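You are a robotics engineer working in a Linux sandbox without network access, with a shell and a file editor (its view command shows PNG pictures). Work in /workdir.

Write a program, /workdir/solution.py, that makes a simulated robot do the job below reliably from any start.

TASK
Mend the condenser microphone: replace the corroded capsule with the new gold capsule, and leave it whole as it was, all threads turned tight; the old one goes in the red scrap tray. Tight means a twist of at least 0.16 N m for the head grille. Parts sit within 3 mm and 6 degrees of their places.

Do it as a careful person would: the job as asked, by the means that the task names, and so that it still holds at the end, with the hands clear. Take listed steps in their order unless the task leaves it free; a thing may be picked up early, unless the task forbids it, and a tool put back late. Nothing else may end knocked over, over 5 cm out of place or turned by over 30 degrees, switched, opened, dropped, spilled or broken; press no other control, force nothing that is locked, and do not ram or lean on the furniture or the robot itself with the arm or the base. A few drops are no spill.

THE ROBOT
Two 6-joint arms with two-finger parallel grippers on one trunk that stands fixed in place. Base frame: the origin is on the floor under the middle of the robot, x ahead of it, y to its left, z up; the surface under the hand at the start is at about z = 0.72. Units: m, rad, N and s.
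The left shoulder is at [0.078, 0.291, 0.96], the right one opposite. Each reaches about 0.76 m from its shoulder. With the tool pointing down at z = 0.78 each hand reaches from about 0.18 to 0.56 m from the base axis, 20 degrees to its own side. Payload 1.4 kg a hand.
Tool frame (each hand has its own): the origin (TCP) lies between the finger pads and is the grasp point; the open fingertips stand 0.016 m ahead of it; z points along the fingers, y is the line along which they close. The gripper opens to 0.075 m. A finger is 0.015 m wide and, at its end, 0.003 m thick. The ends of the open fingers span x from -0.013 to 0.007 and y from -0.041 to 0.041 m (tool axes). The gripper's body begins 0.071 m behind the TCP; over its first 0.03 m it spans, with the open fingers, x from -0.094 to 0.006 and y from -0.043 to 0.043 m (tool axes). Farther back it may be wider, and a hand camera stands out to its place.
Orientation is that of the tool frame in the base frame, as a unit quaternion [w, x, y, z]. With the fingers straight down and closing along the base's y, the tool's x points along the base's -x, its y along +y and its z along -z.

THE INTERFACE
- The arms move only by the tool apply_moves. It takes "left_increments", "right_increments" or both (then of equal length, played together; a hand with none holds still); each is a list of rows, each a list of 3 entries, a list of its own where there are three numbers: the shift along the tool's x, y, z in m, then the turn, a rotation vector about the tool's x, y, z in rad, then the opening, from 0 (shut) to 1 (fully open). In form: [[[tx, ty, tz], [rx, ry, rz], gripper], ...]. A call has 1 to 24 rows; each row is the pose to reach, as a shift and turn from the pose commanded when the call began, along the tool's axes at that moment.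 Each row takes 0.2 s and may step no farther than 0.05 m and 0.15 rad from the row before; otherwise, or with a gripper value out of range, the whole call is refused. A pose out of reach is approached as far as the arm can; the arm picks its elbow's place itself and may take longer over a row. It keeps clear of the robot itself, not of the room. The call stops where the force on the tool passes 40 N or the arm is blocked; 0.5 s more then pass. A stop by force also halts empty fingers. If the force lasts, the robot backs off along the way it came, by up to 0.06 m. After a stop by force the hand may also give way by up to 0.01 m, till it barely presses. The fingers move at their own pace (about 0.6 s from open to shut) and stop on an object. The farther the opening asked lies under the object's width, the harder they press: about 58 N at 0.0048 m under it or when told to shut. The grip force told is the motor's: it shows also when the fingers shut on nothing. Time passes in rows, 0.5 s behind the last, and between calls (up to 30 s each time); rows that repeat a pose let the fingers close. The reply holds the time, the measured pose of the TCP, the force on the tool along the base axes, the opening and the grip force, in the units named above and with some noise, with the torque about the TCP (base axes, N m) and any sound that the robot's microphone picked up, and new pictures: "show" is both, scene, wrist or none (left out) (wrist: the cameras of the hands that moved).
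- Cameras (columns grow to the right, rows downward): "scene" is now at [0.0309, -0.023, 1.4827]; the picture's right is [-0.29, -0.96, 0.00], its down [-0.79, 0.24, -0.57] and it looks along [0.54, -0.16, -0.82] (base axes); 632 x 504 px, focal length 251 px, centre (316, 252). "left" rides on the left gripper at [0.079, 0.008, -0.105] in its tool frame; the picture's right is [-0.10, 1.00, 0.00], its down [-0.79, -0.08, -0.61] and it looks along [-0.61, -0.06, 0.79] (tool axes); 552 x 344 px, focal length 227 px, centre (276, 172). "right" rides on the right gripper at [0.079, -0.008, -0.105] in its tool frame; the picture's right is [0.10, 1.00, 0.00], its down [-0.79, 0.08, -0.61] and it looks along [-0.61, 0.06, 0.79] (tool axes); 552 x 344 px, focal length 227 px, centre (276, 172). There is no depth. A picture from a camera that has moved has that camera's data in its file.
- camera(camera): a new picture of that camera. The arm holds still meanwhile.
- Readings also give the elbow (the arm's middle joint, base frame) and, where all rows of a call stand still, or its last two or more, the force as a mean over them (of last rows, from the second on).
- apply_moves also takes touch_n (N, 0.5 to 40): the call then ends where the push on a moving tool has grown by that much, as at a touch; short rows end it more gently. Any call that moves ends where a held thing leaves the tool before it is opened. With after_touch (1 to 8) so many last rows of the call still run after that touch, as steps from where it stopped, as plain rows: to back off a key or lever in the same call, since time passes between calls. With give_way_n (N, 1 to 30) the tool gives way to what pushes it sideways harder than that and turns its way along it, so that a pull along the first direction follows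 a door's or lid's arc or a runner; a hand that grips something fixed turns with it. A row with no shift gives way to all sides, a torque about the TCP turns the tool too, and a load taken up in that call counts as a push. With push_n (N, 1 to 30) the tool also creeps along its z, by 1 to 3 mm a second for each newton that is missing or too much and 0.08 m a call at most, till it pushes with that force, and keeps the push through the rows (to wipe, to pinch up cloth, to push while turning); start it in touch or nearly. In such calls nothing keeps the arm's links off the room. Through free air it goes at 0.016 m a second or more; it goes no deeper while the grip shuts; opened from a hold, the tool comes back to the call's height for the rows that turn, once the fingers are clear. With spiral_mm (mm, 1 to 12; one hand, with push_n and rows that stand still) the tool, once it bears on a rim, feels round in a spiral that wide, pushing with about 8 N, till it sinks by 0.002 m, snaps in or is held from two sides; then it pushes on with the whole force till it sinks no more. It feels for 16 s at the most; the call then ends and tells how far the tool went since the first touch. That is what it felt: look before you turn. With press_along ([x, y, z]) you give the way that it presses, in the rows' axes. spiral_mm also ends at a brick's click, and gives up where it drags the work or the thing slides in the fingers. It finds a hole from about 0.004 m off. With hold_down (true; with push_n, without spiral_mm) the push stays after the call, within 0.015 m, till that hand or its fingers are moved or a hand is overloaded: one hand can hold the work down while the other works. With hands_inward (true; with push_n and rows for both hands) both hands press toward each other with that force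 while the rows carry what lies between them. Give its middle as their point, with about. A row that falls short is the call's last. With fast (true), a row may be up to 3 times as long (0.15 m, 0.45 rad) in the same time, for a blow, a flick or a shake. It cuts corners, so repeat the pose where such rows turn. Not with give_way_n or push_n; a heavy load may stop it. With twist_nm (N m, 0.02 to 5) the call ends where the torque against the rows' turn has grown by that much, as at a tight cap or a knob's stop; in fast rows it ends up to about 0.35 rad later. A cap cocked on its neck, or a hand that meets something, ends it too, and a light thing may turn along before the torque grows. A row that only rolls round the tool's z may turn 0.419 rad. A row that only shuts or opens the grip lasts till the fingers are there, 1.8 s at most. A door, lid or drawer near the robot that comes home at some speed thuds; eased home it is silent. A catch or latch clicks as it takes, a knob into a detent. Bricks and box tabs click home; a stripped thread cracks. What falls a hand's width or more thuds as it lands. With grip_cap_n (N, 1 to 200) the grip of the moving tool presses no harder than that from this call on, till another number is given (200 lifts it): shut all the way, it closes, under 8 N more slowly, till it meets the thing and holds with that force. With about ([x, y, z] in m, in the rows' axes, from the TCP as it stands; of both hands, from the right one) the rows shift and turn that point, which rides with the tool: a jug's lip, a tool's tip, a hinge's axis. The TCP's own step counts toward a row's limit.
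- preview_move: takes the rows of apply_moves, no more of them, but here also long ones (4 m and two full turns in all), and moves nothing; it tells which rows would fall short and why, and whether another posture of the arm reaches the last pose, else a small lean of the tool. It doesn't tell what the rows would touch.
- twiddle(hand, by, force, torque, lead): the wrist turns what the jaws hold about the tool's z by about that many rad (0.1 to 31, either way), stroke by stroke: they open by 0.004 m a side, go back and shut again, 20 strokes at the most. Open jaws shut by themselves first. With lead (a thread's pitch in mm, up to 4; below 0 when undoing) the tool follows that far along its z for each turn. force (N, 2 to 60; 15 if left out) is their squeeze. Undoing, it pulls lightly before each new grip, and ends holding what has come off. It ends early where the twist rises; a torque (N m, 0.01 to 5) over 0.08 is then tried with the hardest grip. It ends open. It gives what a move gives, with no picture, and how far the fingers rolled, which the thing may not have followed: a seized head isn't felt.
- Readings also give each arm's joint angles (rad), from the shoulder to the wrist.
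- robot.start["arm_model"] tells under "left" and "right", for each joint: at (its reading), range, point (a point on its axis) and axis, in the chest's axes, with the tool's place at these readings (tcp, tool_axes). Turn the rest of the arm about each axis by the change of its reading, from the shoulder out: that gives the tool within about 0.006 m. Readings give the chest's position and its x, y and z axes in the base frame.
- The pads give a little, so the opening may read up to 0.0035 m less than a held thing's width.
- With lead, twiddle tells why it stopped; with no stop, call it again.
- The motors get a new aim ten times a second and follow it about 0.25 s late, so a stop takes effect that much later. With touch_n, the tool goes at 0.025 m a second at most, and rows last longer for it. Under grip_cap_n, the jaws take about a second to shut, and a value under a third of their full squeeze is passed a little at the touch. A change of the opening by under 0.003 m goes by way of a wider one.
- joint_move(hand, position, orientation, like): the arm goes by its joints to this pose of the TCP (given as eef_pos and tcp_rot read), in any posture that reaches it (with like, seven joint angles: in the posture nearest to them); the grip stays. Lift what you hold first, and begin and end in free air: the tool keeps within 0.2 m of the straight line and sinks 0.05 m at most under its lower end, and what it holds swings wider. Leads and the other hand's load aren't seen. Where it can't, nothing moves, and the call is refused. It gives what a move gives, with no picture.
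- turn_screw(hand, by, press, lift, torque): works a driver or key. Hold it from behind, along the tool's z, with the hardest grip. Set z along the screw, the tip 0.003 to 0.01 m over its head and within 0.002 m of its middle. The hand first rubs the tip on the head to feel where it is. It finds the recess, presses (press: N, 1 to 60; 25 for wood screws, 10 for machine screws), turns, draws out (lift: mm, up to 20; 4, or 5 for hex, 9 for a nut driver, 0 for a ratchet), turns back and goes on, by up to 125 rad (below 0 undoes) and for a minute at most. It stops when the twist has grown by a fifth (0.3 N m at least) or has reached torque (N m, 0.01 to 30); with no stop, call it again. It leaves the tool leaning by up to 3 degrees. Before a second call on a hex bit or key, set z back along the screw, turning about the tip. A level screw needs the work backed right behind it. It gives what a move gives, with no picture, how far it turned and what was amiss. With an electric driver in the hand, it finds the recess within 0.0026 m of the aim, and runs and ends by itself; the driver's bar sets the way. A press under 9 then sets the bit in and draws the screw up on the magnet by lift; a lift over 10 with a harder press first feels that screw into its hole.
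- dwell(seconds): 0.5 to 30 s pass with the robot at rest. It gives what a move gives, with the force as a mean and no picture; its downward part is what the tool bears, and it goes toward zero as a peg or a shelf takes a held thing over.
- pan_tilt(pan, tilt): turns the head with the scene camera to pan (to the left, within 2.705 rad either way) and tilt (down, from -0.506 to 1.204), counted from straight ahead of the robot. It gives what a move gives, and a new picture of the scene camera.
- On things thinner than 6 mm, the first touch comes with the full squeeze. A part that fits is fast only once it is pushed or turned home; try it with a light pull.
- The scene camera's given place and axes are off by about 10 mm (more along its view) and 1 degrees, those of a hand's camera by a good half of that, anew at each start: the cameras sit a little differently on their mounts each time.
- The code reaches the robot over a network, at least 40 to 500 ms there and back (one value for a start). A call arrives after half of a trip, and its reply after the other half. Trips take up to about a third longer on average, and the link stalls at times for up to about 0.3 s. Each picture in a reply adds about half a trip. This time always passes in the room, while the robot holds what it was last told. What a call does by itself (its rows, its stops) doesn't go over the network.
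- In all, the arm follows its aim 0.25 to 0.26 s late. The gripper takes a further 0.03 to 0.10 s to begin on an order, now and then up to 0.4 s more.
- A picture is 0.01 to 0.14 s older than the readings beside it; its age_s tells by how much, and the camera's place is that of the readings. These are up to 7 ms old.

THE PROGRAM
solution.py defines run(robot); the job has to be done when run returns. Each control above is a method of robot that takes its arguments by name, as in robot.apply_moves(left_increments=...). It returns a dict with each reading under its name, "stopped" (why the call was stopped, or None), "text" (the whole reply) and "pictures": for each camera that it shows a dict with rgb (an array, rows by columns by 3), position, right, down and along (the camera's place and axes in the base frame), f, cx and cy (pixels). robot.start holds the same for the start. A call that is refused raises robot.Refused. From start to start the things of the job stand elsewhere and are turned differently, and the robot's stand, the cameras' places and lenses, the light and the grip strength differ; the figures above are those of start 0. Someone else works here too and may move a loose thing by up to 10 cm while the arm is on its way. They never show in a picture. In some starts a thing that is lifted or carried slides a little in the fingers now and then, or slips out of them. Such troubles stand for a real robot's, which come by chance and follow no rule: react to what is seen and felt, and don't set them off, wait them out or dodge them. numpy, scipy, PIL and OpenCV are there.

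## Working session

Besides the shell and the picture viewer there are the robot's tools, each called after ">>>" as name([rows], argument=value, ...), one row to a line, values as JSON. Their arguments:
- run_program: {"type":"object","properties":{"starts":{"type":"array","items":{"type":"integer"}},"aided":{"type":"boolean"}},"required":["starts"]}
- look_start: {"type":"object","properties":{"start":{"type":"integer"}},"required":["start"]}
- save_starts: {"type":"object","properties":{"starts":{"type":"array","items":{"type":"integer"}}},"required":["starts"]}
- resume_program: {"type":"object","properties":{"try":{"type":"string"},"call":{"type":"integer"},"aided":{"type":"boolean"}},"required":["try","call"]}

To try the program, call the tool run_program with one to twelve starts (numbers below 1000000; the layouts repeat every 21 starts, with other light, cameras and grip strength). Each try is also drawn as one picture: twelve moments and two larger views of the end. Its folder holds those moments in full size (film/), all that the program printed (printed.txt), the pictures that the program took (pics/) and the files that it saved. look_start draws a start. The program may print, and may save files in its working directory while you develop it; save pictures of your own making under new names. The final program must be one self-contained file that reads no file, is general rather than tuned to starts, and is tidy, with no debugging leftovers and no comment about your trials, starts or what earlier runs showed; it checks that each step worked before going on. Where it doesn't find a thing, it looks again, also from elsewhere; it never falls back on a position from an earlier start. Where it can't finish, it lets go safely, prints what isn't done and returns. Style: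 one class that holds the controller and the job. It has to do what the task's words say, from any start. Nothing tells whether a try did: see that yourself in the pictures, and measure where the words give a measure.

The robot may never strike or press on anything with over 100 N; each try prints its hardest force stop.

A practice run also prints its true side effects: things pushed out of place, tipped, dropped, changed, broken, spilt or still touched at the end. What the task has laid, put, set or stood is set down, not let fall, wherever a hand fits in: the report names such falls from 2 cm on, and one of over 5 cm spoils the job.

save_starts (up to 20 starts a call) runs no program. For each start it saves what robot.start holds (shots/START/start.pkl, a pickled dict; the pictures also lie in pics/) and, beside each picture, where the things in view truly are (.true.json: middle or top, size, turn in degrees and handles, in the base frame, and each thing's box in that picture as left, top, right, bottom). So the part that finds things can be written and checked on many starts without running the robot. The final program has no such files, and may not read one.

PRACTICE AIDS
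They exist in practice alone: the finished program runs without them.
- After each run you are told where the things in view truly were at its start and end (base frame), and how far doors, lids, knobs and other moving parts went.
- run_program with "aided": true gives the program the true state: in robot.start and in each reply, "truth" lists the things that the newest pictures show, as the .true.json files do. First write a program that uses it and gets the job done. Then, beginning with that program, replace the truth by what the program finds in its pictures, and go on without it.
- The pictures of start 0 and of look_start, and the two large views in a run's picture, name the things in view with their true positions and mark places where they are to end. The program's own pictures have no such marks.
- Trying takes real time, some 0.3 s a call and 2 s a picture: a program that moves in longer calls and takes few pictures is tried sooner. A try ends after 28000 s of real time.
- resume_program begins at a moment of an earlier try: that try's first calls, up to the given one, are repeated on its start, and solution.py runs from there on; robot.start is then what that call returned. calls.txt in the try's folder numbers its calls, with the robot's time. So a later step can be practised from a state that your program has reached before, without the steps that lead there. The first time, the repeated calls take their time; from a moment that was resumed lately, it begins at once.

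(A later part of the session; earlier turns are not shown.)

```bash
cd /workdir; ls; wc -l sol/*.py; cat sol/00_head.py sol/10_kin.py sol/20_motion.py
```

```text
dev
pics
runs
shots
sol
solution.py
start0
tmp
  156 sol/00_head.py
   85 sol/10_kin.py
  147 sol/20_motion.py
  157 sol/30_calib.py
  173 sol/40_fit.py
  260 sol/50_find.py
  209 sol/60_plan.py
  458 sol/70_job.py
 1645 total
"""Mend the condenser microphone: swap its corroded capsule for the gold one."""
from types import SimpleNamespace as Record

import cv2
import numpy as np
from scipy import ndimage
from scipy.optimize import least_squares
from scipy.spatial import cKDTree
from scipy.spatial.transform import Rotation

UP = np.array([0.0, 0.0, 1.0])
TABLE = 0.72
FULL_OPEN = 0.075
JOINTS = [0, 1, 3, 4, 5, 6]
# How far friction lets each joint rest from its command (rad).
FRICTION = np.array([0.008, 0.025, 0.024, 0.027, 0.019, 0.017])
STIFFNESS = np.array([75.0, 75.0, 75.0, 10.0, 10.0, 10.0])
SHOULDER, ROLL = np.eye(6)[1], np.eye(6)[5]
# Signs with which the joints' dithers largely cancel at the tool.
DITHER = np.array([1, 1, -1, 1, 1, 1])
FINGERTIP = np.array([0.003, 0.0395, 0.016])
# Tool poses (x, y, z, yaw, lean) of the left hand for its calibration; mirrored for the right.
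SURVEY = [(0.27, 0.22, 0.97, -0.2, 0.15), (0.30, 0.05, 0.99, -0.3, 0.5), (0.36, 0.03, 0.97, 0.6, 0.3),
          (0.46, 0.08, 0.99, 0.1, 0.65), (0.47, 0.16, 0.97, -0.6, 0.4), (0.36, 0.20, 1.05, -0.9, 0.7),
          (0.35, 0.14, 0.98, 0.1, 0.75), (0.32, 0.28, 1.05, 0.5, 0.7), (0.43, 0.30, 0.97, 0.4, 0.3),
          (0.48, 0.36, 0.99, -0.3, 0.7), (0.42, 0.42, 0.97, -0.9, 0.35), (0.30, 0.42, 0.98, -0.7, 0.6),
          (0.25, 0.45, 0.98, 0.0, 0.2)]
LOOKOUTS = [[SURVEY[0], SURVEY[2], SURVEY[10]], [(0.3, 0.1, 0.96, 1.0, 0.1), (0.3, 0.4, 0.96, -1.3, 0.0), SURVEY[1]],
            [SURVEY[4], SURVEY[8], SURVEY[12]]]
# The wrist rolls about a line this far beside the TCP, so the grille is turned there.
ROLL_AXIS = np.array([-0.044, 0.0, -0.009])

# Outline of one finger, y counted from its pad, and of the gripper's body (tool axes).
FINGER = np.array([(0.005, 0, 0.016), (0.005, 0.003, 0.016), (-0.003, 0, 0.016), (0.006, 0.017, -0.045),
                   (0.006, 0.028, -0.066), (-0.02, 0, -0.003), (-0.094, 0, -0.07)])
PALM = np.array([(x, y, z) for x in (-0.094, 0.008) for y in (-0.046, 0.046) for z in (-0.11, -0.063)])

# Brightness, yellowness and glitter of the surfaces, the table's being (1, 0, 0).
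TONES = dict(table=(1.0, 0, 0), black=(0.33, 0, 0), green=(0.36, 0, 0), mesh=(0.4, 0, 0), steel=(0.85, 0, 0),
             band=(0.7, 0, 0), dome=(0.9, 0, 1), white=(1.05, 0, 0), gold=(0.75, 0.7, 0), hole=(0.45, 0.1, 0))
# Things are made of frustums: surface, radius at each end, and the ends (a number is a height on the axis).
BODY = [("black", 0.0458, 0.0458, 0.0023, 0.0138), ("black", 0.0302, 0.0302, 0.0138, 0.0407),
        ("steel", 0.026, 0.026, 0.0407, 0.098), ("black", 0.0262, 0.0262, 0.0824, 0.086),
        ("gold", 0.0227, 0.0227, 0.098, 0.1037), ("gold", 0.0227, 0.0222, 0.1037, 0.1049),
        ("white", 0.0113, 0.0113, 0.1049, 0.113), ("hole", 0.0064, 0.0064, 0.113, 0.1131)]
# Corners of the knob on the microphone's side, with x toward its front.
KNOB = np.array([(x, y, z) for x in (-0.008, 0.008) for y in (0.046, 0.058) for z in (0.027, 0.043)])
GRILLE = [("band", 0.0265, 0.0265, -0.0333, -0.0196), ("mesh", 0.0265, 0.0263, -0.0196, 0.0215),
          ("band", 0.0263, 0.0258, 0.0215, 0.0307), ("dome", 0.0258, 0.0258, 0.0307, 0.0308)]
STEM = [("gold", 0.0055, 0.0055, -0.0315, -0.0241), ("black", 0.0097, 0.0097, -0.0241, -0.021),
        ("black", 0.0097, 0.005, -0.021, -0.015)]
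DISC = (0.01685, 0.01685, (0, -0.0041, 0), (0, 0.0041, 0))
# Heights over the table of the middles of the screwed-down grille and of the seated capsule's disc.
GRILLE_SEAT, CAPSULE_SEAT = 0.1313, 0.1378
WHOLE = BODY[:4] + [(name, first, last, low + GRILLE_SEAT, high + GRILLE_SEAT) for name, first, last, low, high in GRILLE]
# Ways to rest on the table: height of the thing's origin, its tilt, and how many headings look different.
CAPSULE_RESTS = [(0.0317, (0, 0, 0), 8), (0.0063, (1.70, 0, 0), 16), (0.01685, (0, 1.21, 0), 16)]
GRILLE_RESTS = [(0.0333, (0, 0, 0), 1), (0.0265, (np.pi / 2, 0, 0), 16), (0.0333, (np.pi, 0, 0), 1)]
# The height of the grille's foot where it meets the boss, and where it sits on the start of the thread.
BOSS_TOP, THREAD_START = 0.105, 0.1033
SOCKET_TOP, THREAD_TURN = 0.113, 6 * np.pi
# Twists (N m): one that counts as tight, with a margin over what is asked, and one that only the thread's end bears.
TIGHT, DEAD_STOP = 0.25, 0.55
# The microphone's weight (N), and the farthest from the shoulder that the wrist stands upright over it with ease.
MIC_WEIGHT, EASY_REACH = 11.5, 0.493
TRAY = np.array([0.13, 0.11, 0.025])

# The share of a thing's edges that a picture must show for the thing to count as seen.
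FAIR_FIT = 0.47
CELL = 0.004
GRID = np.stack(np.meshgrid(np.arange(0.16, 0.8, CELL), np.arange(-0.56, 0.68, CELL), [0.0], indexing="ij"), -1)[:, :, 0]


def unit(v):
    v = np.asarray(v, float)
    return v / np.maximum(np.linalg.norm(v, axis=-1, keepdims=True), 1e-12)


def wrap(angle, period=2 * np.pi):
    return (angle + period / 2) % period - period / 2


def ramp(value, zero, one):
    return np.clip((value - zero) / (one - zero), 0, 1)


def lattice(*axes):
    return np.stack(np.meshgrid(*axes, indexing="ij"), -1).reshape(-1, len(axes))


def cross(a, b):
    return np.stack([a[..., 1] * b[..., 2] - a[..., 2] * b[..., 1],
                     a[..., 2] * b[..., 0] - a[..., 0] * b[..., 2],
                     a[..., 0] * b[..., 1] - a[..., 1] * b[..., 0]], -1)


def turn(rotvec):
    return cv2.Rodrigues(np.array(rotvec, float))[0]


def rotvec_of(matrix):
    return Rotation.from_matrix(matrix).as_rotvec()


def heading(angle):
    return np.array([np.cos(angle), np.sin(angle), 0.0])


def bearing(v):
    return np.arctan2(v[1], v[0])


def wires(corners, count=5):
    """Points along all lines between the corners."""
    return np.vstack([np.linspace(a, b, count) for i, a in enumerate(corners) for b in corners[:i]])


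def tool_axes(yaw, lean=0.0, roll=0.0):
    """Fingers down, leaning by lean toward the heading yaw; the camera trails on the other side."""
    return turn([0, 0, yaw]) @ turn([0, -lean, 0]) @ np.diag([-1.0, 1.0, -1.0]) @ turn([0, 0, roll])


FINGER_WIRES, PALM_WIRES = wires(FINGER), wires(PALM, 4)


class MicrophoneMender:
    """Controller for the two soft arms, and the repair job done with them."""

    class Trouble(Exception):
        """The job cannot go on."""

    class Setback(Trouble):
        """A step went wrong; what is known has been updated, and it may be tried again."""

    def __init__(self, robot):
        self.robot = robot
        self.state = robot.start
        self.arms = {side: self.make_arm(side) for side in ("left", "right")}
        self.left = self.arms["left"]
        self.mic = self.make_thing("microphone", BODY, "dark", [(0.0, (0, 0, 0), 1)], heart=0.012)
        self.grille = self.make_thing("grille", GRILLE, "dark", GRILLE_RESTS, heart=-0.024, on="thread", width=0.05, squeeze=30,
                                      opening=0.075, seat=THREAD_START + 0.0333, play=(0.01, 0.015, 0.01))
        self.old, self.gold = (
            self.make_thing(name, STEM + [(colour,) + DISC], stain, CAPSULE_RESTS, on=on, width=0.0325, squeeze=200,
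                            opening=0.054, seat=CAPSULE_SEAT, play=(0.06, 0.1, 0.06))
            for name, colour, stain, on in (("corroded capsule", "green", "dark", "mic"), ("gold capsule", "gold", "gold", "lost")))
        self.things = [self.mic, self.grille, self.old, self.gold]
        self.tray = Record(p=None, R=None)
        self.level = TABLE
        self.table = np.ones(GRID.shape[:2], bool)
        self.clutter = np.zeros((0, 3))
        self.facing = None
        self.wound, self.jammed, self.draws = THREAD_TURN, False, 0
        self.heard = ""
        self.doubt = 0
        self.random = np.random.default_rng(0)

    # ------------------------------------------------------------------ kinematics

    def make_arm(self, side):
        start = self.robot.start
        model = start["arm_model"][side]
        chest, axes = np.array(start["chest position"]), np.array(start["chest axes"]).T
        arm = Record(
            side=side,
            at=np.array(model["at"])[JOINTS],
            limits=np.array(model["range"])[JOINTS],
            points=np.array(model["point"])[JOINTS] @ axes.T + chest,
            axes=unit(np.array(model["axis"])[JOINTS] @ axes.T),
            tcp=axes @ model["tcp"] + chest,
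            tcp_axes=Rotation.from_matrix(axes @ np.array(model["tool_axes"]).T).as_matrix(),
            offsets=np.zeros(6),
            shift=np.zeros(3),
            droop=np.array([0, -0.005, -0.006, 0, 0, 0]),
            calibrated=False,
            load=None,
            grip=min(1.0, start[side + "_width"] / FULL_OPEN))
        picture = start["pictures"][side]
        p, R = self.read_pose(arm, start)
        arm.camera_at = R.T @ (picture["position"] - p)
        arm.camera_axes = Rotation.from_matrix(R.T @ self.picture_axes(picture)).as_matrix()
        arm.command = self.joints(arm, start)
        return arm

    @staticmethod
    def picture_axes(picture):
        return np.array([picture["right"], picture["down"], picture["along"]]).T

    @staticmethod
    def read_pose(arm, reply):
        w, x, y, z = reply[arm.side + "_tcp_rot"]
        return np.array(reply[arm.side + "_eef_pos"]), Rotation.from_quat([x, y, z, w]).as_matrix()

    @staticmethod
    def chain(arm, q):
        """Tool pose, Jacobian and joint places for the given joint angles."""
        R, t = np.eye(3), np.zeros(3)
        places, axes = np.empty((6, 3)), np.empty((6, 3))
        for i in range(6):
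            places[i], axes[i] = R @ arm.points[i] + t, R @ arm.axes[i]
            R = R @ turn(arm.axes[i] * (q[i] - arm.at[i]))
            t = places[i] - R @ arm.points[i]
        p = R @ arm.tcp + t
        return p, R @ arm.tcp_axes, np.vstack([cross(axes, p - places).T, axes.T]), places

    def joints(self, arm, reply=None):
        """Joint readings, sharpened with the finer reading of the tool pose."""
        reply = reply or self.state
        q = np.array(reply[arm.side + "_joint angles"])[JOINTS]
        p, R, J, _ = self.chain(arm, q)
        p_read, R_read = self.read_pose(arm, reply)
        weight = np.repeat([5.0, 0.75], 3)
        Jw = J * weight[:, None]
        gap = weight * np.r_[p_read - p, rotvec_of(R_read @ R.T)]
        return q + np.linalg.solve(Jw.T @ Jw + np.eye(6), Jw.T @ gap)

    def pose(self, arm, q=None):
        """Where the tool truly is at these joint readings (by default the present ones)."""
        p, R = self.chain(arm, (self.joints(arm) if q is None else q) + arm.offsets)[:2]
        return p + arm.shift, R

    def solve(self, arm, p, R, seed=None, margin=0.04):
        """Joint readings that truly put the tool at this pose, or None."""
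        if seed is None:
            swing = bearing(p - arm.points[0]) - bearing(arm.tcp - arm.points[0])
            seed = [arm.at[0] + swing * arm.axes[0, 2], 1.0, 1.5, 0.4, 1.57, 0.0]
        q = np.array(seed, float)
        weight = np.repeat([1.0, 0.2], 3)
        for _ in range(40):
            p_now, R_now, J, _ = self.chain(arm, q + arm.offsets)
            gap = weight * np.r_[p - arm.shift - p_now, cv2.Rodrigues(R @ R_now.T)[0].ravel()]
            if np.abs(gap).max() < 2e-5:
                return q
            Jw = J * weight[:, None]
            step = np.linalg.solve(Jw.T @ Jw + 1e-5 * np.eye(6), Jw.T @ gap)
            moved = np.clip(q + step * min(1.0, 0.5 / np.abs(step).max()),
                            arm.limits[:, 0] + margin, arm.limits[:, 1] - margin)
            if np.abs(moved - q).max() < 1e-5:
                break
            q = moved
        return None

    # ------------------------------------------------------------------ motion

    def call(self, name, **arguments):
        reply = getattr(self.robot, name)(**arguments)
        if "left_eef_pos" in reply:
            self.state = reply
        self.heard += str(reply.get("heard", ""))
        return reply

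    def play(self, arm, path, grip=None, show=None, **options):
        """Command these joint angles row by row. grip is one opening, or one for each row."""
        grips = np.broadcast_to(arm.grip if grip is None else grip, len(path))
        path = np.clip(path, arm.limits[:, 0] + 0.003, arm.limits[:, 1] - 0.003)
        longest = np.array([0.045, 0.14]) * (3 if options.get("fast") else 1)
        steps, about = [], np.array(options.get("about", np.zeros(3)))
        for before, q, opening in zip(np.vstack([arm.command, path]), path, grips):
            speed = self.chain(arm, (before + q) / 2)[2] @ (q - before)
            count = 1 + int(np.max(np.linalg.norm(speed.reshape(2, 3), axis=1) / longest))
            steps += [(part, float(opening)) for part in np.linspace(before, q, count + 1)[1:]]
        while steps:
            p0, R0 = self.chain(arm, arm.command)[:2]
            rows = []
            for q, opening in steps[:24]:
                p, R = self.chain(arm, q)[:2]
                rows.append([(R0.T @ (p + R @ about - p0) - about).tolist(), rotvec_of(R0.T @ R).tolist(), opening])
            steps = steps[24:]
            if show and not steps:
                options["show"] = show
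            reply = self.call("apply_moves", **{arm.side + "_increments": rows}, **options)
            arm.command, arm.grip = q, opening
            halted = reply["stopped"] or any("out of reach" in key for key in reply)
            if halted:
                arm.command = self.joints(arm)
            if arm.load and reply[arm.side + "_width"] < 0.004:
                thing, arm.load = arm.load, None
                thing.p, thing.on = None, "lost"
                raise self.Setback(f"the {thing.name} slipped out of the fingers")
            if halted and "twist_nm" in options:
                break
            if halted:
                raise self.Setback(f"the {arm.side} arm was stopped: {reply['stopped']}")
        return reply

    def sweep(self, arm, corners, step=0.035):
        """Rows along a joint path from the present command, eased at both ends."""
        corners = np.vstack([arm.command, corners])
        lengths = [0.0]
        for a, b in zip(corners, corners[1:]):
            speeds = [self.chain(arm, a + (b - a) * t)[2] @ (b - a) for t in (0.0, 0.5, 1.0)]
            lengths.append(1e-6 + max(max(np.linalg.norm(v[:3]) / step, np.linalg.norm(v[3:]) / (3.5 * step)) for v in speeds))
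        along = np.cumsum(lengths)
        pace = np.ones(int(along[-1]) + 3)
        pace[[0, -1]] = 0.5
        marks = np.cumsum(pace) / pace.sum() * along[-1]
        return np.array([np.interp(marks, along, column) for column in corners.T]).T

    def travel(self, arm, corners, step=0.035, hold=2, **options):
        path = self.sweep(arm, corners, step)
        return self.play(arm, np.vstack([path] + [path[-1]] * hold), **options)

    def shake_in(self, arm, q, chosen=1):
        """Come to rest at a command with a fading dither, which takes the chosen joints' friction out."""
        sizes = np.linspace(1.5, 0.7, 20) * np.tile([1, 1, -1, -1], 5)
        self.play(arm, [q + FRICTION * DITHER * chosen * size for size in sizes] + [q, q], fast=True)

    def settle(self, arm, q, tolerance=0.001, tries=3):
        """Bring the joint readings to q."""
        for _ in range(tries):
            self.shake_in(arm, q + arm.droop)
            miss = q - self.joints(arm)
            arm.droop = np.clip(arm.droop + 0.6 * miss, -0.05, 0.05)
            gap = self.chain(arm, q)[2] @ miss
            if np.linalg.norm(gap[:3] * [1, 1, 0.4]) < tolerance and np.linalg.norm(gap[3:]) < 8 * tolerance:
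                break

    def glide(self, arm, path, hold=2, **options):
        """Follow joint readings closely, each joint led by its own friction."""
        path = np.vstack([self.joints(arm), path])
        lead = 0.9 * FRICTION * np.tanh(np.diff(path, axis=0) / 0.002)
        rows = path[1:] + arm.droop + lead
        return self.play(arm, np.vstack([rows] + [rows[-1]] * hold + [path[-1] + arm.droop]), **options)

    def set_grip(self, arm, width, force=None, **options):
        if force:
            options["grip_cap_n"] = force
        return self.play(arm, [arm.command] * (4 if width == 0 else 2), np.clip(width / FULL_OPEN, 0, 1), **options)

    def way_out(self, arm, q, rise, pivot=np.zeros(3), spacing=0.01, upward=False):
        """Joint readings that lift a load, or draw the empty hand back; it leans about the pivot to spare its reach."""
        p, R = self.pose(arm, q)
        way = UP if upward or arm.load else -R[:, 2]
        pivot = self.foot(arm) if arm.load else pivot
        lean = np.r_[0, 0, 0, unit(cross(p - arm.points[0], UP))]
        low, high = np.minimum(arm.limits[:, 0] + 0.04, q), np.maximum(arm.limits[:, 1] - 0.04, q)
        low[2], path = min(0.8, q[2]), [q]
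        for height in np.linspace(0, rise, 2 + int(rise / spacing))[1:]:
            for _ in range(3):
                p_now, R_now, J, _ = self.chain(arm, q + arm.offsets)
                J[:3] += cross(J[3:].T, R_now @ pivot).T
                gap = np.r_[p + way * height + (R - R_now) @ pivot - arm.shift - p_now, rotvec_of(R @ R_now.T)]
                step, tip = np.linalg.solve(J.T @ J + 1e-7 * np.eye(6), J.T @ np.c_[gap, lean]).T
                needs = (np.clip(q + step, low, high) - q - step) / (tip + 1e-9)
                q = np.clip(q + step + tip * np.clip(needs[2:4].max(), 0, 0.5), low, high)
            path.append(q)

    @staticmethod
    def foot(arm):
        """The middle of the load's lower end, in the tool's axes."""
        return arm.hold.p + arm.hold.R[:, 2] * arm.load.shape.skin[:, 2].min()

    def lever(self, arm, q):
        """How far the tool sinks for each radian of the shoulder."""
        return -self.chain(arm, q)[2][2, 1]

    def lower(self, arm, depth):
        """Sink by the shoulder alone, so that the other joints stay where friction holds them."""
        q = self.joints(arm)
        start, end = (arm.command + SHOULDER * (q[1] + arm.droop[1] + lead - arm.command[1])
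                      for lead in (0.7 * FRICTION[1], FRICTION[1] + depth / self.lever(arm, q)))
        self.play(arm, np.vstack([np.linspace(start, end, 2 + int(depth / 0.003)), end]))

    def press(self, arm, force):
        """Push straight down with about this force on what the tool rests on."""
        q = self.joints(arm)
        give = -force * self.chain(arm, q)[2][2] / STIFFNESS
        end = q + arm.droop + give + SHOULDER * FRICTION
        self.play(arm, np.vstack([np.linspace(arm.command, end, 6)[1:], end]))

    def wiggle(self, arm):
        """Stir the tool round in a small spiral by the wrist."""
        centre, angles = arm.command, np.arange(20) * np.pi / 3
        sizes = FRICTION[3:5] + np.linspace(0.003, 0.018, 20)[:, None]
        rows = np.tile(centre, (22, 1))
        rows[:20, 3:5] += sizes * np.c_[np.cos(angles), np.sin(angles)]
        self.play(arm, rows, fast=True)

    def feel_round(self, arm):
        """The robot's own spiral search; a touch after it makes the command known again."""
        rows = arm.side + "_increments"
        if not self.call("apply_moves", **{rows: [[[0, 0, 0], [0, 0, 0], arm.grip]] * 3}, push_n=4, spiral_mm=5)["stopped"]:
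            self.call("apply_moves", **{rows: [[[0, 0, 0.004 * k], [0, 0, 0], arm.grip] for k in range(1, 9)]}, touch_n=0.5)
        arm.command = self.joints(arm)

    def relax(self, arm):
        self.play(arm, [self.joints(arm) + arm.droop] * 2)
```

```bash
cd /workdir; cat sol/30_calib.py sol/40_fit.py
```

```text
    # ------------------------------------------------------------------ self-calibration

    def view_of(self, camera, reply):
        """A picture with the best known place of its camera."""
        picture = reply["pictures"][camera]
        view = Record(camera=camera, rgb=np.asarray(picture["rgb"]), f=picture["f"],
                      centre=np.array([picture["cx"], picture["cy"]], float),
                      q=self.joints(self.arms[camera], reply), width=reply[camera + "_width"], load=[])
        self.place_view(view)
        return view

    def place_view(self, view):
        arm = self.arms[view.camera]
        view.tool_p, view.tool_R = self.pose(arm, view.q)
        view.p, view.R = view.tool_p + view.tool_R @ arm.camera_at, view.tool_R @ arm.camera_axes

    @staticmethod
    def project(view, points):
        local = (points - view.p) @ view.R
        return view.centre + view.f * local[..., :2] / np.maximum(local[..., 2:], 1e-3)

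    @staticmethod
    def local_rays(view, pixels):
        flat = (np.asarray(pixels, float) - view.centre) / view.f
        return unit(np.concatenate([flat, np.ones_like(flat[..., :1])], -1))

    def find_fingertips(self, arm, views):
        """The tips of the open fingers in the hand's pictures, and a mask of the gripper."""
        light = np.percentile([view.rgb.mean(2) for view in views], 80, axis=0).astype(np.float32)
        mounted = Record(p=arm.camera_at, R=arm.camera_axes, f=views[0].f, centre=views[0].centre)
        tips, levels = [], []
        for u, v in self.project(mounted, FINGERTIP * [[1, -1, 1], [1, 1, 1]]).astype(int):
            patch = cv2.resize(light[v - 35:v + 45, u - 45:u + 45], None, fx=4, fy=4, interpolation=cv2.INTER_LINEAR)
            levels.append((np.percentile(patch, 3) + np.percentile(patch, 70)) / 2)
            labels, _ = ndimage.label(patch < levels[-1])
            finger = np.bincount(labels[-1], minlength=2)[1:].argmax() + 1
            rows, columns = np.nonzero(labels == finger)
            if len(rows) == 0:
                raise self.Trouble(f"the {arm.side} camera does not show its fingers")
            end = rows < rows.min() + 8
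            tips.append([u - 45 + (columns[end].mean() + 0.5) / 4, v - 35 + rows.min() / 4])
        gripper = cv2.dilate((light < np.mean(levels)).astype(np.uint8), np.ones((9, 9), np.uint8))
        return np.array(tips), gripper

    def match_views(self, views, gripper):
        """Pairs of rays that meet the same spot of the room from two views."""
        sift = cv2.SIFT_create(1500, contrastThreshold=0.015)
        rays, marks = [], []
        for view in views:
            keys, mark = sift.detectAndCompute(cv2.cvtColor(view.rgb, cv2.COLOR_RGB2GRAY), 1 - gripper)
            mark = np.zeros((0, 128), np.float32) if mark is None else mark
            rays.append(self.local_rays(view, np.array([key.pt for key in keys]).reshape(-1, 2) + 0.25))
            marks.append(np.sqrt(mark / mark.sum(1, keepdims=True)))
        matches = []
        for a in range(len(views)):
            for b in range(a):
                if min(len(rays[a]), len(rays[b])) < 20:
                    continue
                likeness = marks[a] @ marks[b].T
                best = likeness.argmax(1)
                second, first = np.sqrt(np.maximum(2 - 2 * np.partition(likeness, -2, 1)[:, -2:], 0)).T
                keep = (likeness.argmax(0)[best] == np.arange(len(best))) & (first < 0.75 * second)
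                ra, rb = rays[a][keep], rays[b][best[keep]]
                normal = unit(cross(views[b].p - views[a].p, ra @ views[a].R.T))
                keep = np.abs((normal * (rb @ views[b].R.T)).sum(1)) < 0.15
                ra, rb = ra[keep], rb[keep]
                if len(ra) < 15:
                    continue
                _, agree = cv2.findEssentialMat(ra[:, :2] / ra[:, 2:], rb[:, :2] / rb[:, 2:], np.eye(3),
                                                cv2.RANSAC, 0.999, 1.0 / views[a].f)
                if agree is not None and agree.sum() >= 12:
                    keep = np.flatnonzero(agree)
                    keep = keep[::1 + len(keep) // 120]
                    matches.append((a, b, ra[keep], rb[keep]))
        return matches

    def fit_calibration(self, arm, views):
        """Joint offsets and camera mount that make the views agree; returns the agreeing share."""
        tips, gripper = self.find_fingertips(arm, views)
        matches = self.match_views(views, gripper)
        if len(matches) < len(views):
            return 0.0
        f = views[0].f
        spread = np.r_[0.002, 0.012, 0.012, 0.04, 0.04, 0.04, [0.005] * 3, [0.008] * 3,
                       np.tile([0.0008, 0.0012, 0.0012, 0.002, 0.002, 0.002], len(views))]

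        def mount(x):
            return arm.camera_at + x[6:9], turn(x[9:12]) @ arm.camera_axes

        def misses(x):
            at, axes = mount(x)
            cameras = []
            for view, slack in zip(views, x[12:].reshape(-1, 6)):
                p, R = self.chain(arm, view.q + x[:6] + slack)[:2]
                cameras.append((p + R @ at, R @ axes))
            out = []
            for a, b, ra, rb in matches:
                base = cameras[b][0] - cameras[a][0]
                ra, rb = ra @ cameras[a][1].T, rb @ cameras[b][1].T
                na, nb = cross(base, ra), cross(base, rb)
                out.append(f * (na * rb).sum(1) / np.sqrt((na ** 2).sum(1) + (nb ** 2).sum(1) + 1e-6))
            return np.concatenate(out)

        def residuals(z, scale):
            x = np.r_[z, np.zeros(len(spread) - len(z))] * spread
            at, axes = mount(x)
            mounted = Record(p=at, R=axes, f=f, centre=views[0].centre)
            tip_miss = self.project(mounted, FINGERTIP * [[1, -1, 1], [1, 1, 1]]) - tips
            miss = misses(x) / scale
            return np.r_[np.sign(miss) * np.sqrt(np.log1p(miss ** 2)) * 0.6, tip_miss.ravel() / 0.3, z]

        z = np.zeros(12)
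        for scale in (6.0, 1.5):
            z = least_squares(residuals, z, args=(scale,), max_nfev=15).x
        z = least_squares(residuals, np.r_[z, np.zeros(len(spread) - 12)], args=(0.4,), max_nfev=10).x
        x = z * spread
        agreeing = np.mean(np.abs(misses(x)) < 0.7)
        if agreeing > 0.75:
            arm.offsets, (arm.camera_at, arm.camera_axes) = x[:6], mount(x)
            arm.calibrated = True
            for view in views:
                self.place_view(view)
            arm.landmarks = np.vstack([self.triangulate(views[a], views[b], ra, rb) for a, b, ra, rb in matches])
        return agreeing

    @staticmethod
    def triangulate(first, second, first_rays, second_rays):
        """The spots where well separated pairs of rays meet."""
        a, b, base = first_rays @ first.R.T, second_rays @ second.R.T, second.p - first.p
        normal = cross(a, b)
        size = np.linalg.norm(normal, axis=1) + 1e-9
        depth = (cross(base, b) * normal).sum(1) / size ** 2
        return (first.p + depth[:, None] * a)[(size > 0.15) & (depth > 0.05) & (np.abs(normal @ base) < 0.003 * size)]

    def table_colour(self, views):
        spots = lattice(np.arange(0.28, 0.56, 0.01), np.arange(-0.4, 0.45, 0.01), [TABLE])
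        colours = np.vstack([self.sample(view.rgb, pixels)[(pixels[:, 1] < 0.85 * view.centre[1]) & np.all(
            (pixels > 2) & (pixels < 2 * view.centre - 2), axis=1)] for view in views for pixels in [self.project(view, spots)]])
        return np.maximum(np.median(colours, axis=0), 5)

    def survey_joints(self, arm, x, y, z, yaw, lean):
        sign = 1 if arm.side == "left" else -1
        return self.solve(arm, np.array([x, sign * y, z]), tool_axes(sign * yaw, lean))

    def calibrate(self, arm):
        """Look round from above the table and learn where the hand and its camera truly are."""
        views = []
        for rise in (0.0, 0.03):
            for x, y, z, yaw, lean in SURVEY:
                q = self.survey_joints(arm, x, y, z + rise, yaw, lean)
                if q is not None:
                    views.append(self.view_of(arm.side, self.travel(arm, q, hold=3, grip=1.0, show="wrist")))
            if self.fit_calibration(arm, views) > 0.75:
                arm.white = self.table_colour(views)
                return [self.develop(view) for view in views]
        raise self.Trouble(f"the {arm.side} hand could not be calibrated")

    # ------------------------------------------------------------------ fitting shapes to pictures

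    @staticmethod
    def make_shape(frustums):
        surfaces, first, last, *ends = zip(*frustums)
        start, end = (np.array([UP * spot if np.isscalar(spot) else spot for spot in spots]) for spots in ends)
        length, axes = np.linalg.norm(end - start, axis=1), unit(end - start)
        skin = []
        for a, b, axis, near, far in zip(start, end, axes, first, last):
            across = unit(cross(axis, np.array([1.0, 0, 0])))
            for share in np.linspace(0, 1, 2 + int(np.linalg.norm(b - a) / 0.012)):
                radius = near + (far - near) * share
                skin += [a + (b - a) * share + turn(axis * angle) @ across * radius
                         for angle in np.linspace(0, 2 * np.pi, 8 if radius < 0.012 else 20, endpoint=False)]
        return Record(start=start, axis=axes, length=length, radius=np.array(first), skin=np.array(skin),
                      round=np.all(axes[:, 2] > 0.99),
                      slope=(np.array(last) - first) / length, tone=np.array([TONES[name] for name in surfaces]))

    def make_thing(self, name, frustums, stain, rests, heart=0.0, on="lost", **handling):
        """heart is the height over its origin at which the thing shows its stain best."""
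        return Record(name=name, shape=self.make_shape(frustums), stain=stain, rests=rests, heart=heart,
                      p=None, R=np.eye(3), on=on, home=False, **handling)

    def develop(self, view):
        """Add to a view its colours relative to the table's, their gradients, and where the hand hides it."""
        height, width = view.rgb.shape[:2]

        def distance_from(*solids):
            mask = np.ones((height, width), np.uint8)
            for corners in solids:
                pixels = self.project(view, view.tool_p + corners @ view.tool_R.T) - 0.5
                cv2.fillConvexPoly(mask, cv2.convexHull(np.round(pixels).astype(np.int32)), 0)
            return cv2.distanceTransform(mask, cv2.DIST_L2, 3) - cv2.distanceTransform(1 - mask, cv2.DIST_L2, 3)

        finger = FINGER + [0, view.width / 2, 0]
        view.off_palm = distance_from(PALM)
        view.off_hand = distance_from(PALM, finger, finger * [1, -1, 1])
        view.colour = cv2.GaussianBlur((view.rgb / self.arms[view.camera].white).astype(np.float32), (0, 0), 0.6)
        tones = view.colour @ np.float32([[1 / 3, 1], [1 / 3, 0], [1 / 3, -1]])
        view.slopes = np.dstack([cv2.Scharr(tones, -1, 1, 0, scale=1 / 32), cv2.Scharr(tones, -1, 0, 1, scale=1 / 32)])
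        view.soft_slopes = 1.5 * cv2.GaussianBlur(view.slopes, (0, 0), 1.3)
        return view

    @staticmethod
    def sample(image, pixels):
        """The image's values at these places; 0 outside it."""
        flat = np.clip(pixels.reshape(-1, 2) - 0.5, -9, 9999).astype(np.float32)
        grid = np.pad(flat, ((0, 1024 - len(flat) % 1024), (0, 0))).reshape(-1, 1024, 2)
        values = cv2.remap(image, grid, None, cv2.INTER_LINEAR).reshape(-1, *image.shape[2:])
        return values[:len(flat)].reshape(pixels.shape[:-1] + image.shape[2:])

    @staticmethod
    def cast(things, eye, rays):
        """Distance and tone of the first surface that each ray meets (inf and the table's if none)."""
        depths, tones = [np.full((len(rays), 1), 9.0)], [[TONES["table"]]]
        for thing in things:
            shape = thing.shape
            origin, way = (eye - thing.p) @ thing.R - shape.start, rays @ thing.R
            level, climb = (origin * shape.axis).sum(1), way @ shape.axis.T + 1e-9
            radius, flare = shape.radius + shape.slope * level, shape.slope * climb
            a = 1 - climb ** 2 - flare ** 2 + 1e-9
            b = way @ origin.T - level * climb - radius * flare
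            c = (origin ** 2).sum(1) - level ** 2 - radius ** 2
            t = np.array([(-b - np.sqrt(np.maximum(b * b - a * c, 0))) / a, -level / climb, (shape.length - level) / climb])
            inside = (t > 0) & (np.abs(level + t * climb - shape.length / 2) < shape.length / 2 + 1e-6)
            depths.append(np.where(inside & ((a * t + 2 * b) * t + c < 1e-9), t, np.inf).min(0))
            tones.append(shape.tone)
        depths = np.hstack(depths)
        return depths.min(1), np.vstack(tones)[depths.argmin(1)]

    def outline(self, view, thing, others, spacing=2.0):
        """The visible edges of a thing: points in its own frame, their normals and the contrast across them."""
        shape, eye = thing.shape, (view.p - thing.p) @ thing.R
        points, tangents = [], []
        for start, axis, length, radius, slope in zip(shape.start, shape.axis, shape.length, shape.radius, shape.slope):
            level = (eye - start) @ axis
            toward = eye - start - level * axis + 1e-7
            u, v = unit(toward), unit(cross(axis, toward))
            pitch = spacing * np.linalg.norm(eye - start) / view.f
            for s in (0, length):
                count = 6 + int(2 * np.pi * (radius + slope * s) / pitch)
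                angle = np.arange(count)[:, None] * 2 * np.pi / count
                points.append(start + s * axis + (radius + slope * s) * (np.cos(angle) * u + np.sin(angle) * v))
                tangents.append(np.cos(angle) * v - np.sin(angle) * u)
            cosine = (radius + slope * level) / np.linalg.norm(toward)
            for side in (-1, 1) if abs(cosine) < 1 else ():
                out = cosine * u + side * np.sqrt(1 - cosine ** 2) * v
                s = np.arange(pitch / 2, length, pitch)[:, None]
                points.append(start + s * axis + (radius + slope * s) * out)
                tangents.append(np.tile(axis + slope * out, (len(s), 1)))
        points, tangents = np.vstack(points), np.vstack(tangents)
        spots = thing.p + points @ thing.R.T
        pixels = self.project(view, spots)
        along = unit(self.project(view, spots + 1e-4 * tangents @ thing.R.T) - pixels)
        normals = along[:, ::-1] * [1, -1]
        probes = np.vstack([pixels - 0.6 * normals, pixels, pixels + 0.6 * normals])
        depth, tone = self.cast([thing, *others, *view.load], view.p, self.local_rays(view, probes) @ view.R.T)
        depth, tone = depth.reshape(3, -1), tone.reshape(3, -1, 3)
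        off_hand = self.sample(view.off_hand, pixels)
        in_tool = (spots - view.tool_p) @ view.tool_R
        before_finger = (off_hand < -3) & (np.abs(in_tool[:, 1]) < view.width / 2) & (in_tool[:, 2] < 0.04)
        tone[(depth > 8) & before_finger] = TONES["black"]
        contrast, either_way = (tone[2] - tone[0])[:, :2], tone[2, :, 2] != tone[0, :, 2]
        contrast[either_way] = 0.3, 0
        contrast[:, 0] *= np.where(np.abs(contrast[:, 1]) > 0.3, 0.3, 1)
        size = np.linalg.norm(contrast, axis=1)
        before_finger &= np.abs(contrast[:, 1]) > 0.3
        keep = ((depth[1] > np.linalg.norm(spots - view.p, axis=1) - 0.0015) & (size > 0.25)
                & ((off_hand > 2.5) | before_finger) & (self.sample(view.off_palm, pixels) > 2.5))
        probe = (normals[:, :, None] * unit(contrast)[:, None, :]).reshape(-1, 4)
        return Record(points=points[keep], normals=normals[keep], probe=probe[keep], either_way=either_way[keep],
                      weight=np.minimum(size[keep] / 0.6, 1))

    def find_edges(self, view, edges, pixels, reach):
        """How far along its normal the picture's edge lies from each point, and how clear it is (0 to 1)."""
        offsets = np.arange(-reach - 0.5, reach + 0.6, 0.5)
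        normals = edges.normals[:, None, None]
        grid = pixels[:, None, None] + offsets[:, None, None] * normals + np.arange(-2, 3)[:, None] * normals[..., ::-1] * [1, -1]
        slope = (self.sample(view.soft_slopes if reach > 3 else view.slopes, grid).mean(2) * edges.probe[:, None]).sum(2)
        slope = np.where(edges.either_way[:, None], np.abs(slope), slope)
        middle = slope[:, 1:-1]
        peaks = np.where((middle >= slope[:, :-2]) & (middle > slope[:, 2:]), middle, 0)
        best = (peaks * np.exp(-(offsets[1:-1] / reach) ** 2)).argmax(1)
        rows = np.arange(len(best))
        left, top, right = (slope[rows, best + k] for k in range(3))
        shift = np.clip((right - left) / np.maximum(2 * top - left - right, 1e-6) / 4, -0.25, 0.25)
        return offsets[best + 1] + shift, np.clip((peaks[rows, best] - 0.02) / 0.04, 0, 1)

    def fit(self, thing, views, slack, others=(), axes=np.eye(3)):
        """A copy of the thing moved onto its edges in the views; slack is the doubt in its place and turn."""
        thing = Record(**vars(thing))
        p0, R0, frame = thing.p, thing.R, np.kron(np.eye(2), axes)
        for reach in (5, 3, 2, 2):
            found = []
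            for view in views:
                edges = self.outline(view, thing, others)
                if len(edges.points):
                    pixels = self.project(view, thing.p + edges.points @ thing.R.T)
                    offset, clarity = self.find_edges(view, edges, pixels, reach)
                    found.append((view, edges, (pixels * edges.normals).sum(1) + offset, clarity))
            thing.support, thing.seen = 0.0, sum(edges.weight.sum() for _, edges, _, _ in found)
            for _ in range(4 if found else 0):
                normal = frame @ np.diag(np.power(slack, -2.0)) @ frame.T
                pull = normal @ np.r_[p0 - thing.p, rotvec_of(R0 @ thing.R.T)]
                thing.support = 0.0
                for view, edges, target, clarity in found:
                    arms = edges.points @ thing.R.T
                    local = (thing.p + arms - view.p) @ view.R
                    flat = (local[:, :2] / local[:, 2:] * edges.normals).sum(1)
                    miss = target - edges.normals @ view.centre - view.f * flat
                    by_shift = view.f / local[:, 2:] * np.c_[edges.normals, -flat] @ view.R.T
                    J = np.c_[by_shift, cross(arms, by_shift)]
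                    weight = edges.weight * clarity / (1 + (miss / (0.35 * reach)) ** 2) ** 2
                    normal, pull = normal + J.T @ (J * weight[:, None]), pull + J.T @ (weight * miss)
                    thing.support += (edges.weight * clarity)[np.abs(miss) < 1.2].sum() / (thing.seen + 5)
                step = np.linalg.solve(normal, pull)
                thing.p, thing.R = thing.p + step[:3], turn(step[3:]) @ thing.R
            if thing.shape.round:
                thing.R = turn(cross(R0[:, 2], thing.R[:, 2])) @ R0
        return thing

    def slide(self, thing, views, shifts, others=()):
        """The shift that lays the thing's edges best on the views', and a score for it."""
        scores, total = np.zeros(len(shifts)), 5.0
        for view in views:
            edges = self.outline(view, thing, others, spacing=3.0)
            pixels = self.project(view, (thing.p + edges.points @ thing.R.T) + shifts[:, None])
            slope = (self.sample(view.soft_slopes, pixels) * edges.probe).sum(2)
            slope = np.where(edges.either_way, np.abs(slope), slope)
            scores += np.clip(slope / 0.1, -0.5, 1) * (self.sample(view.off_hand, pixels) > 2) @ edges.weight
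            total += edges.weight.sum()
        return shifts[scores.argmax()], scores.max() / total
```

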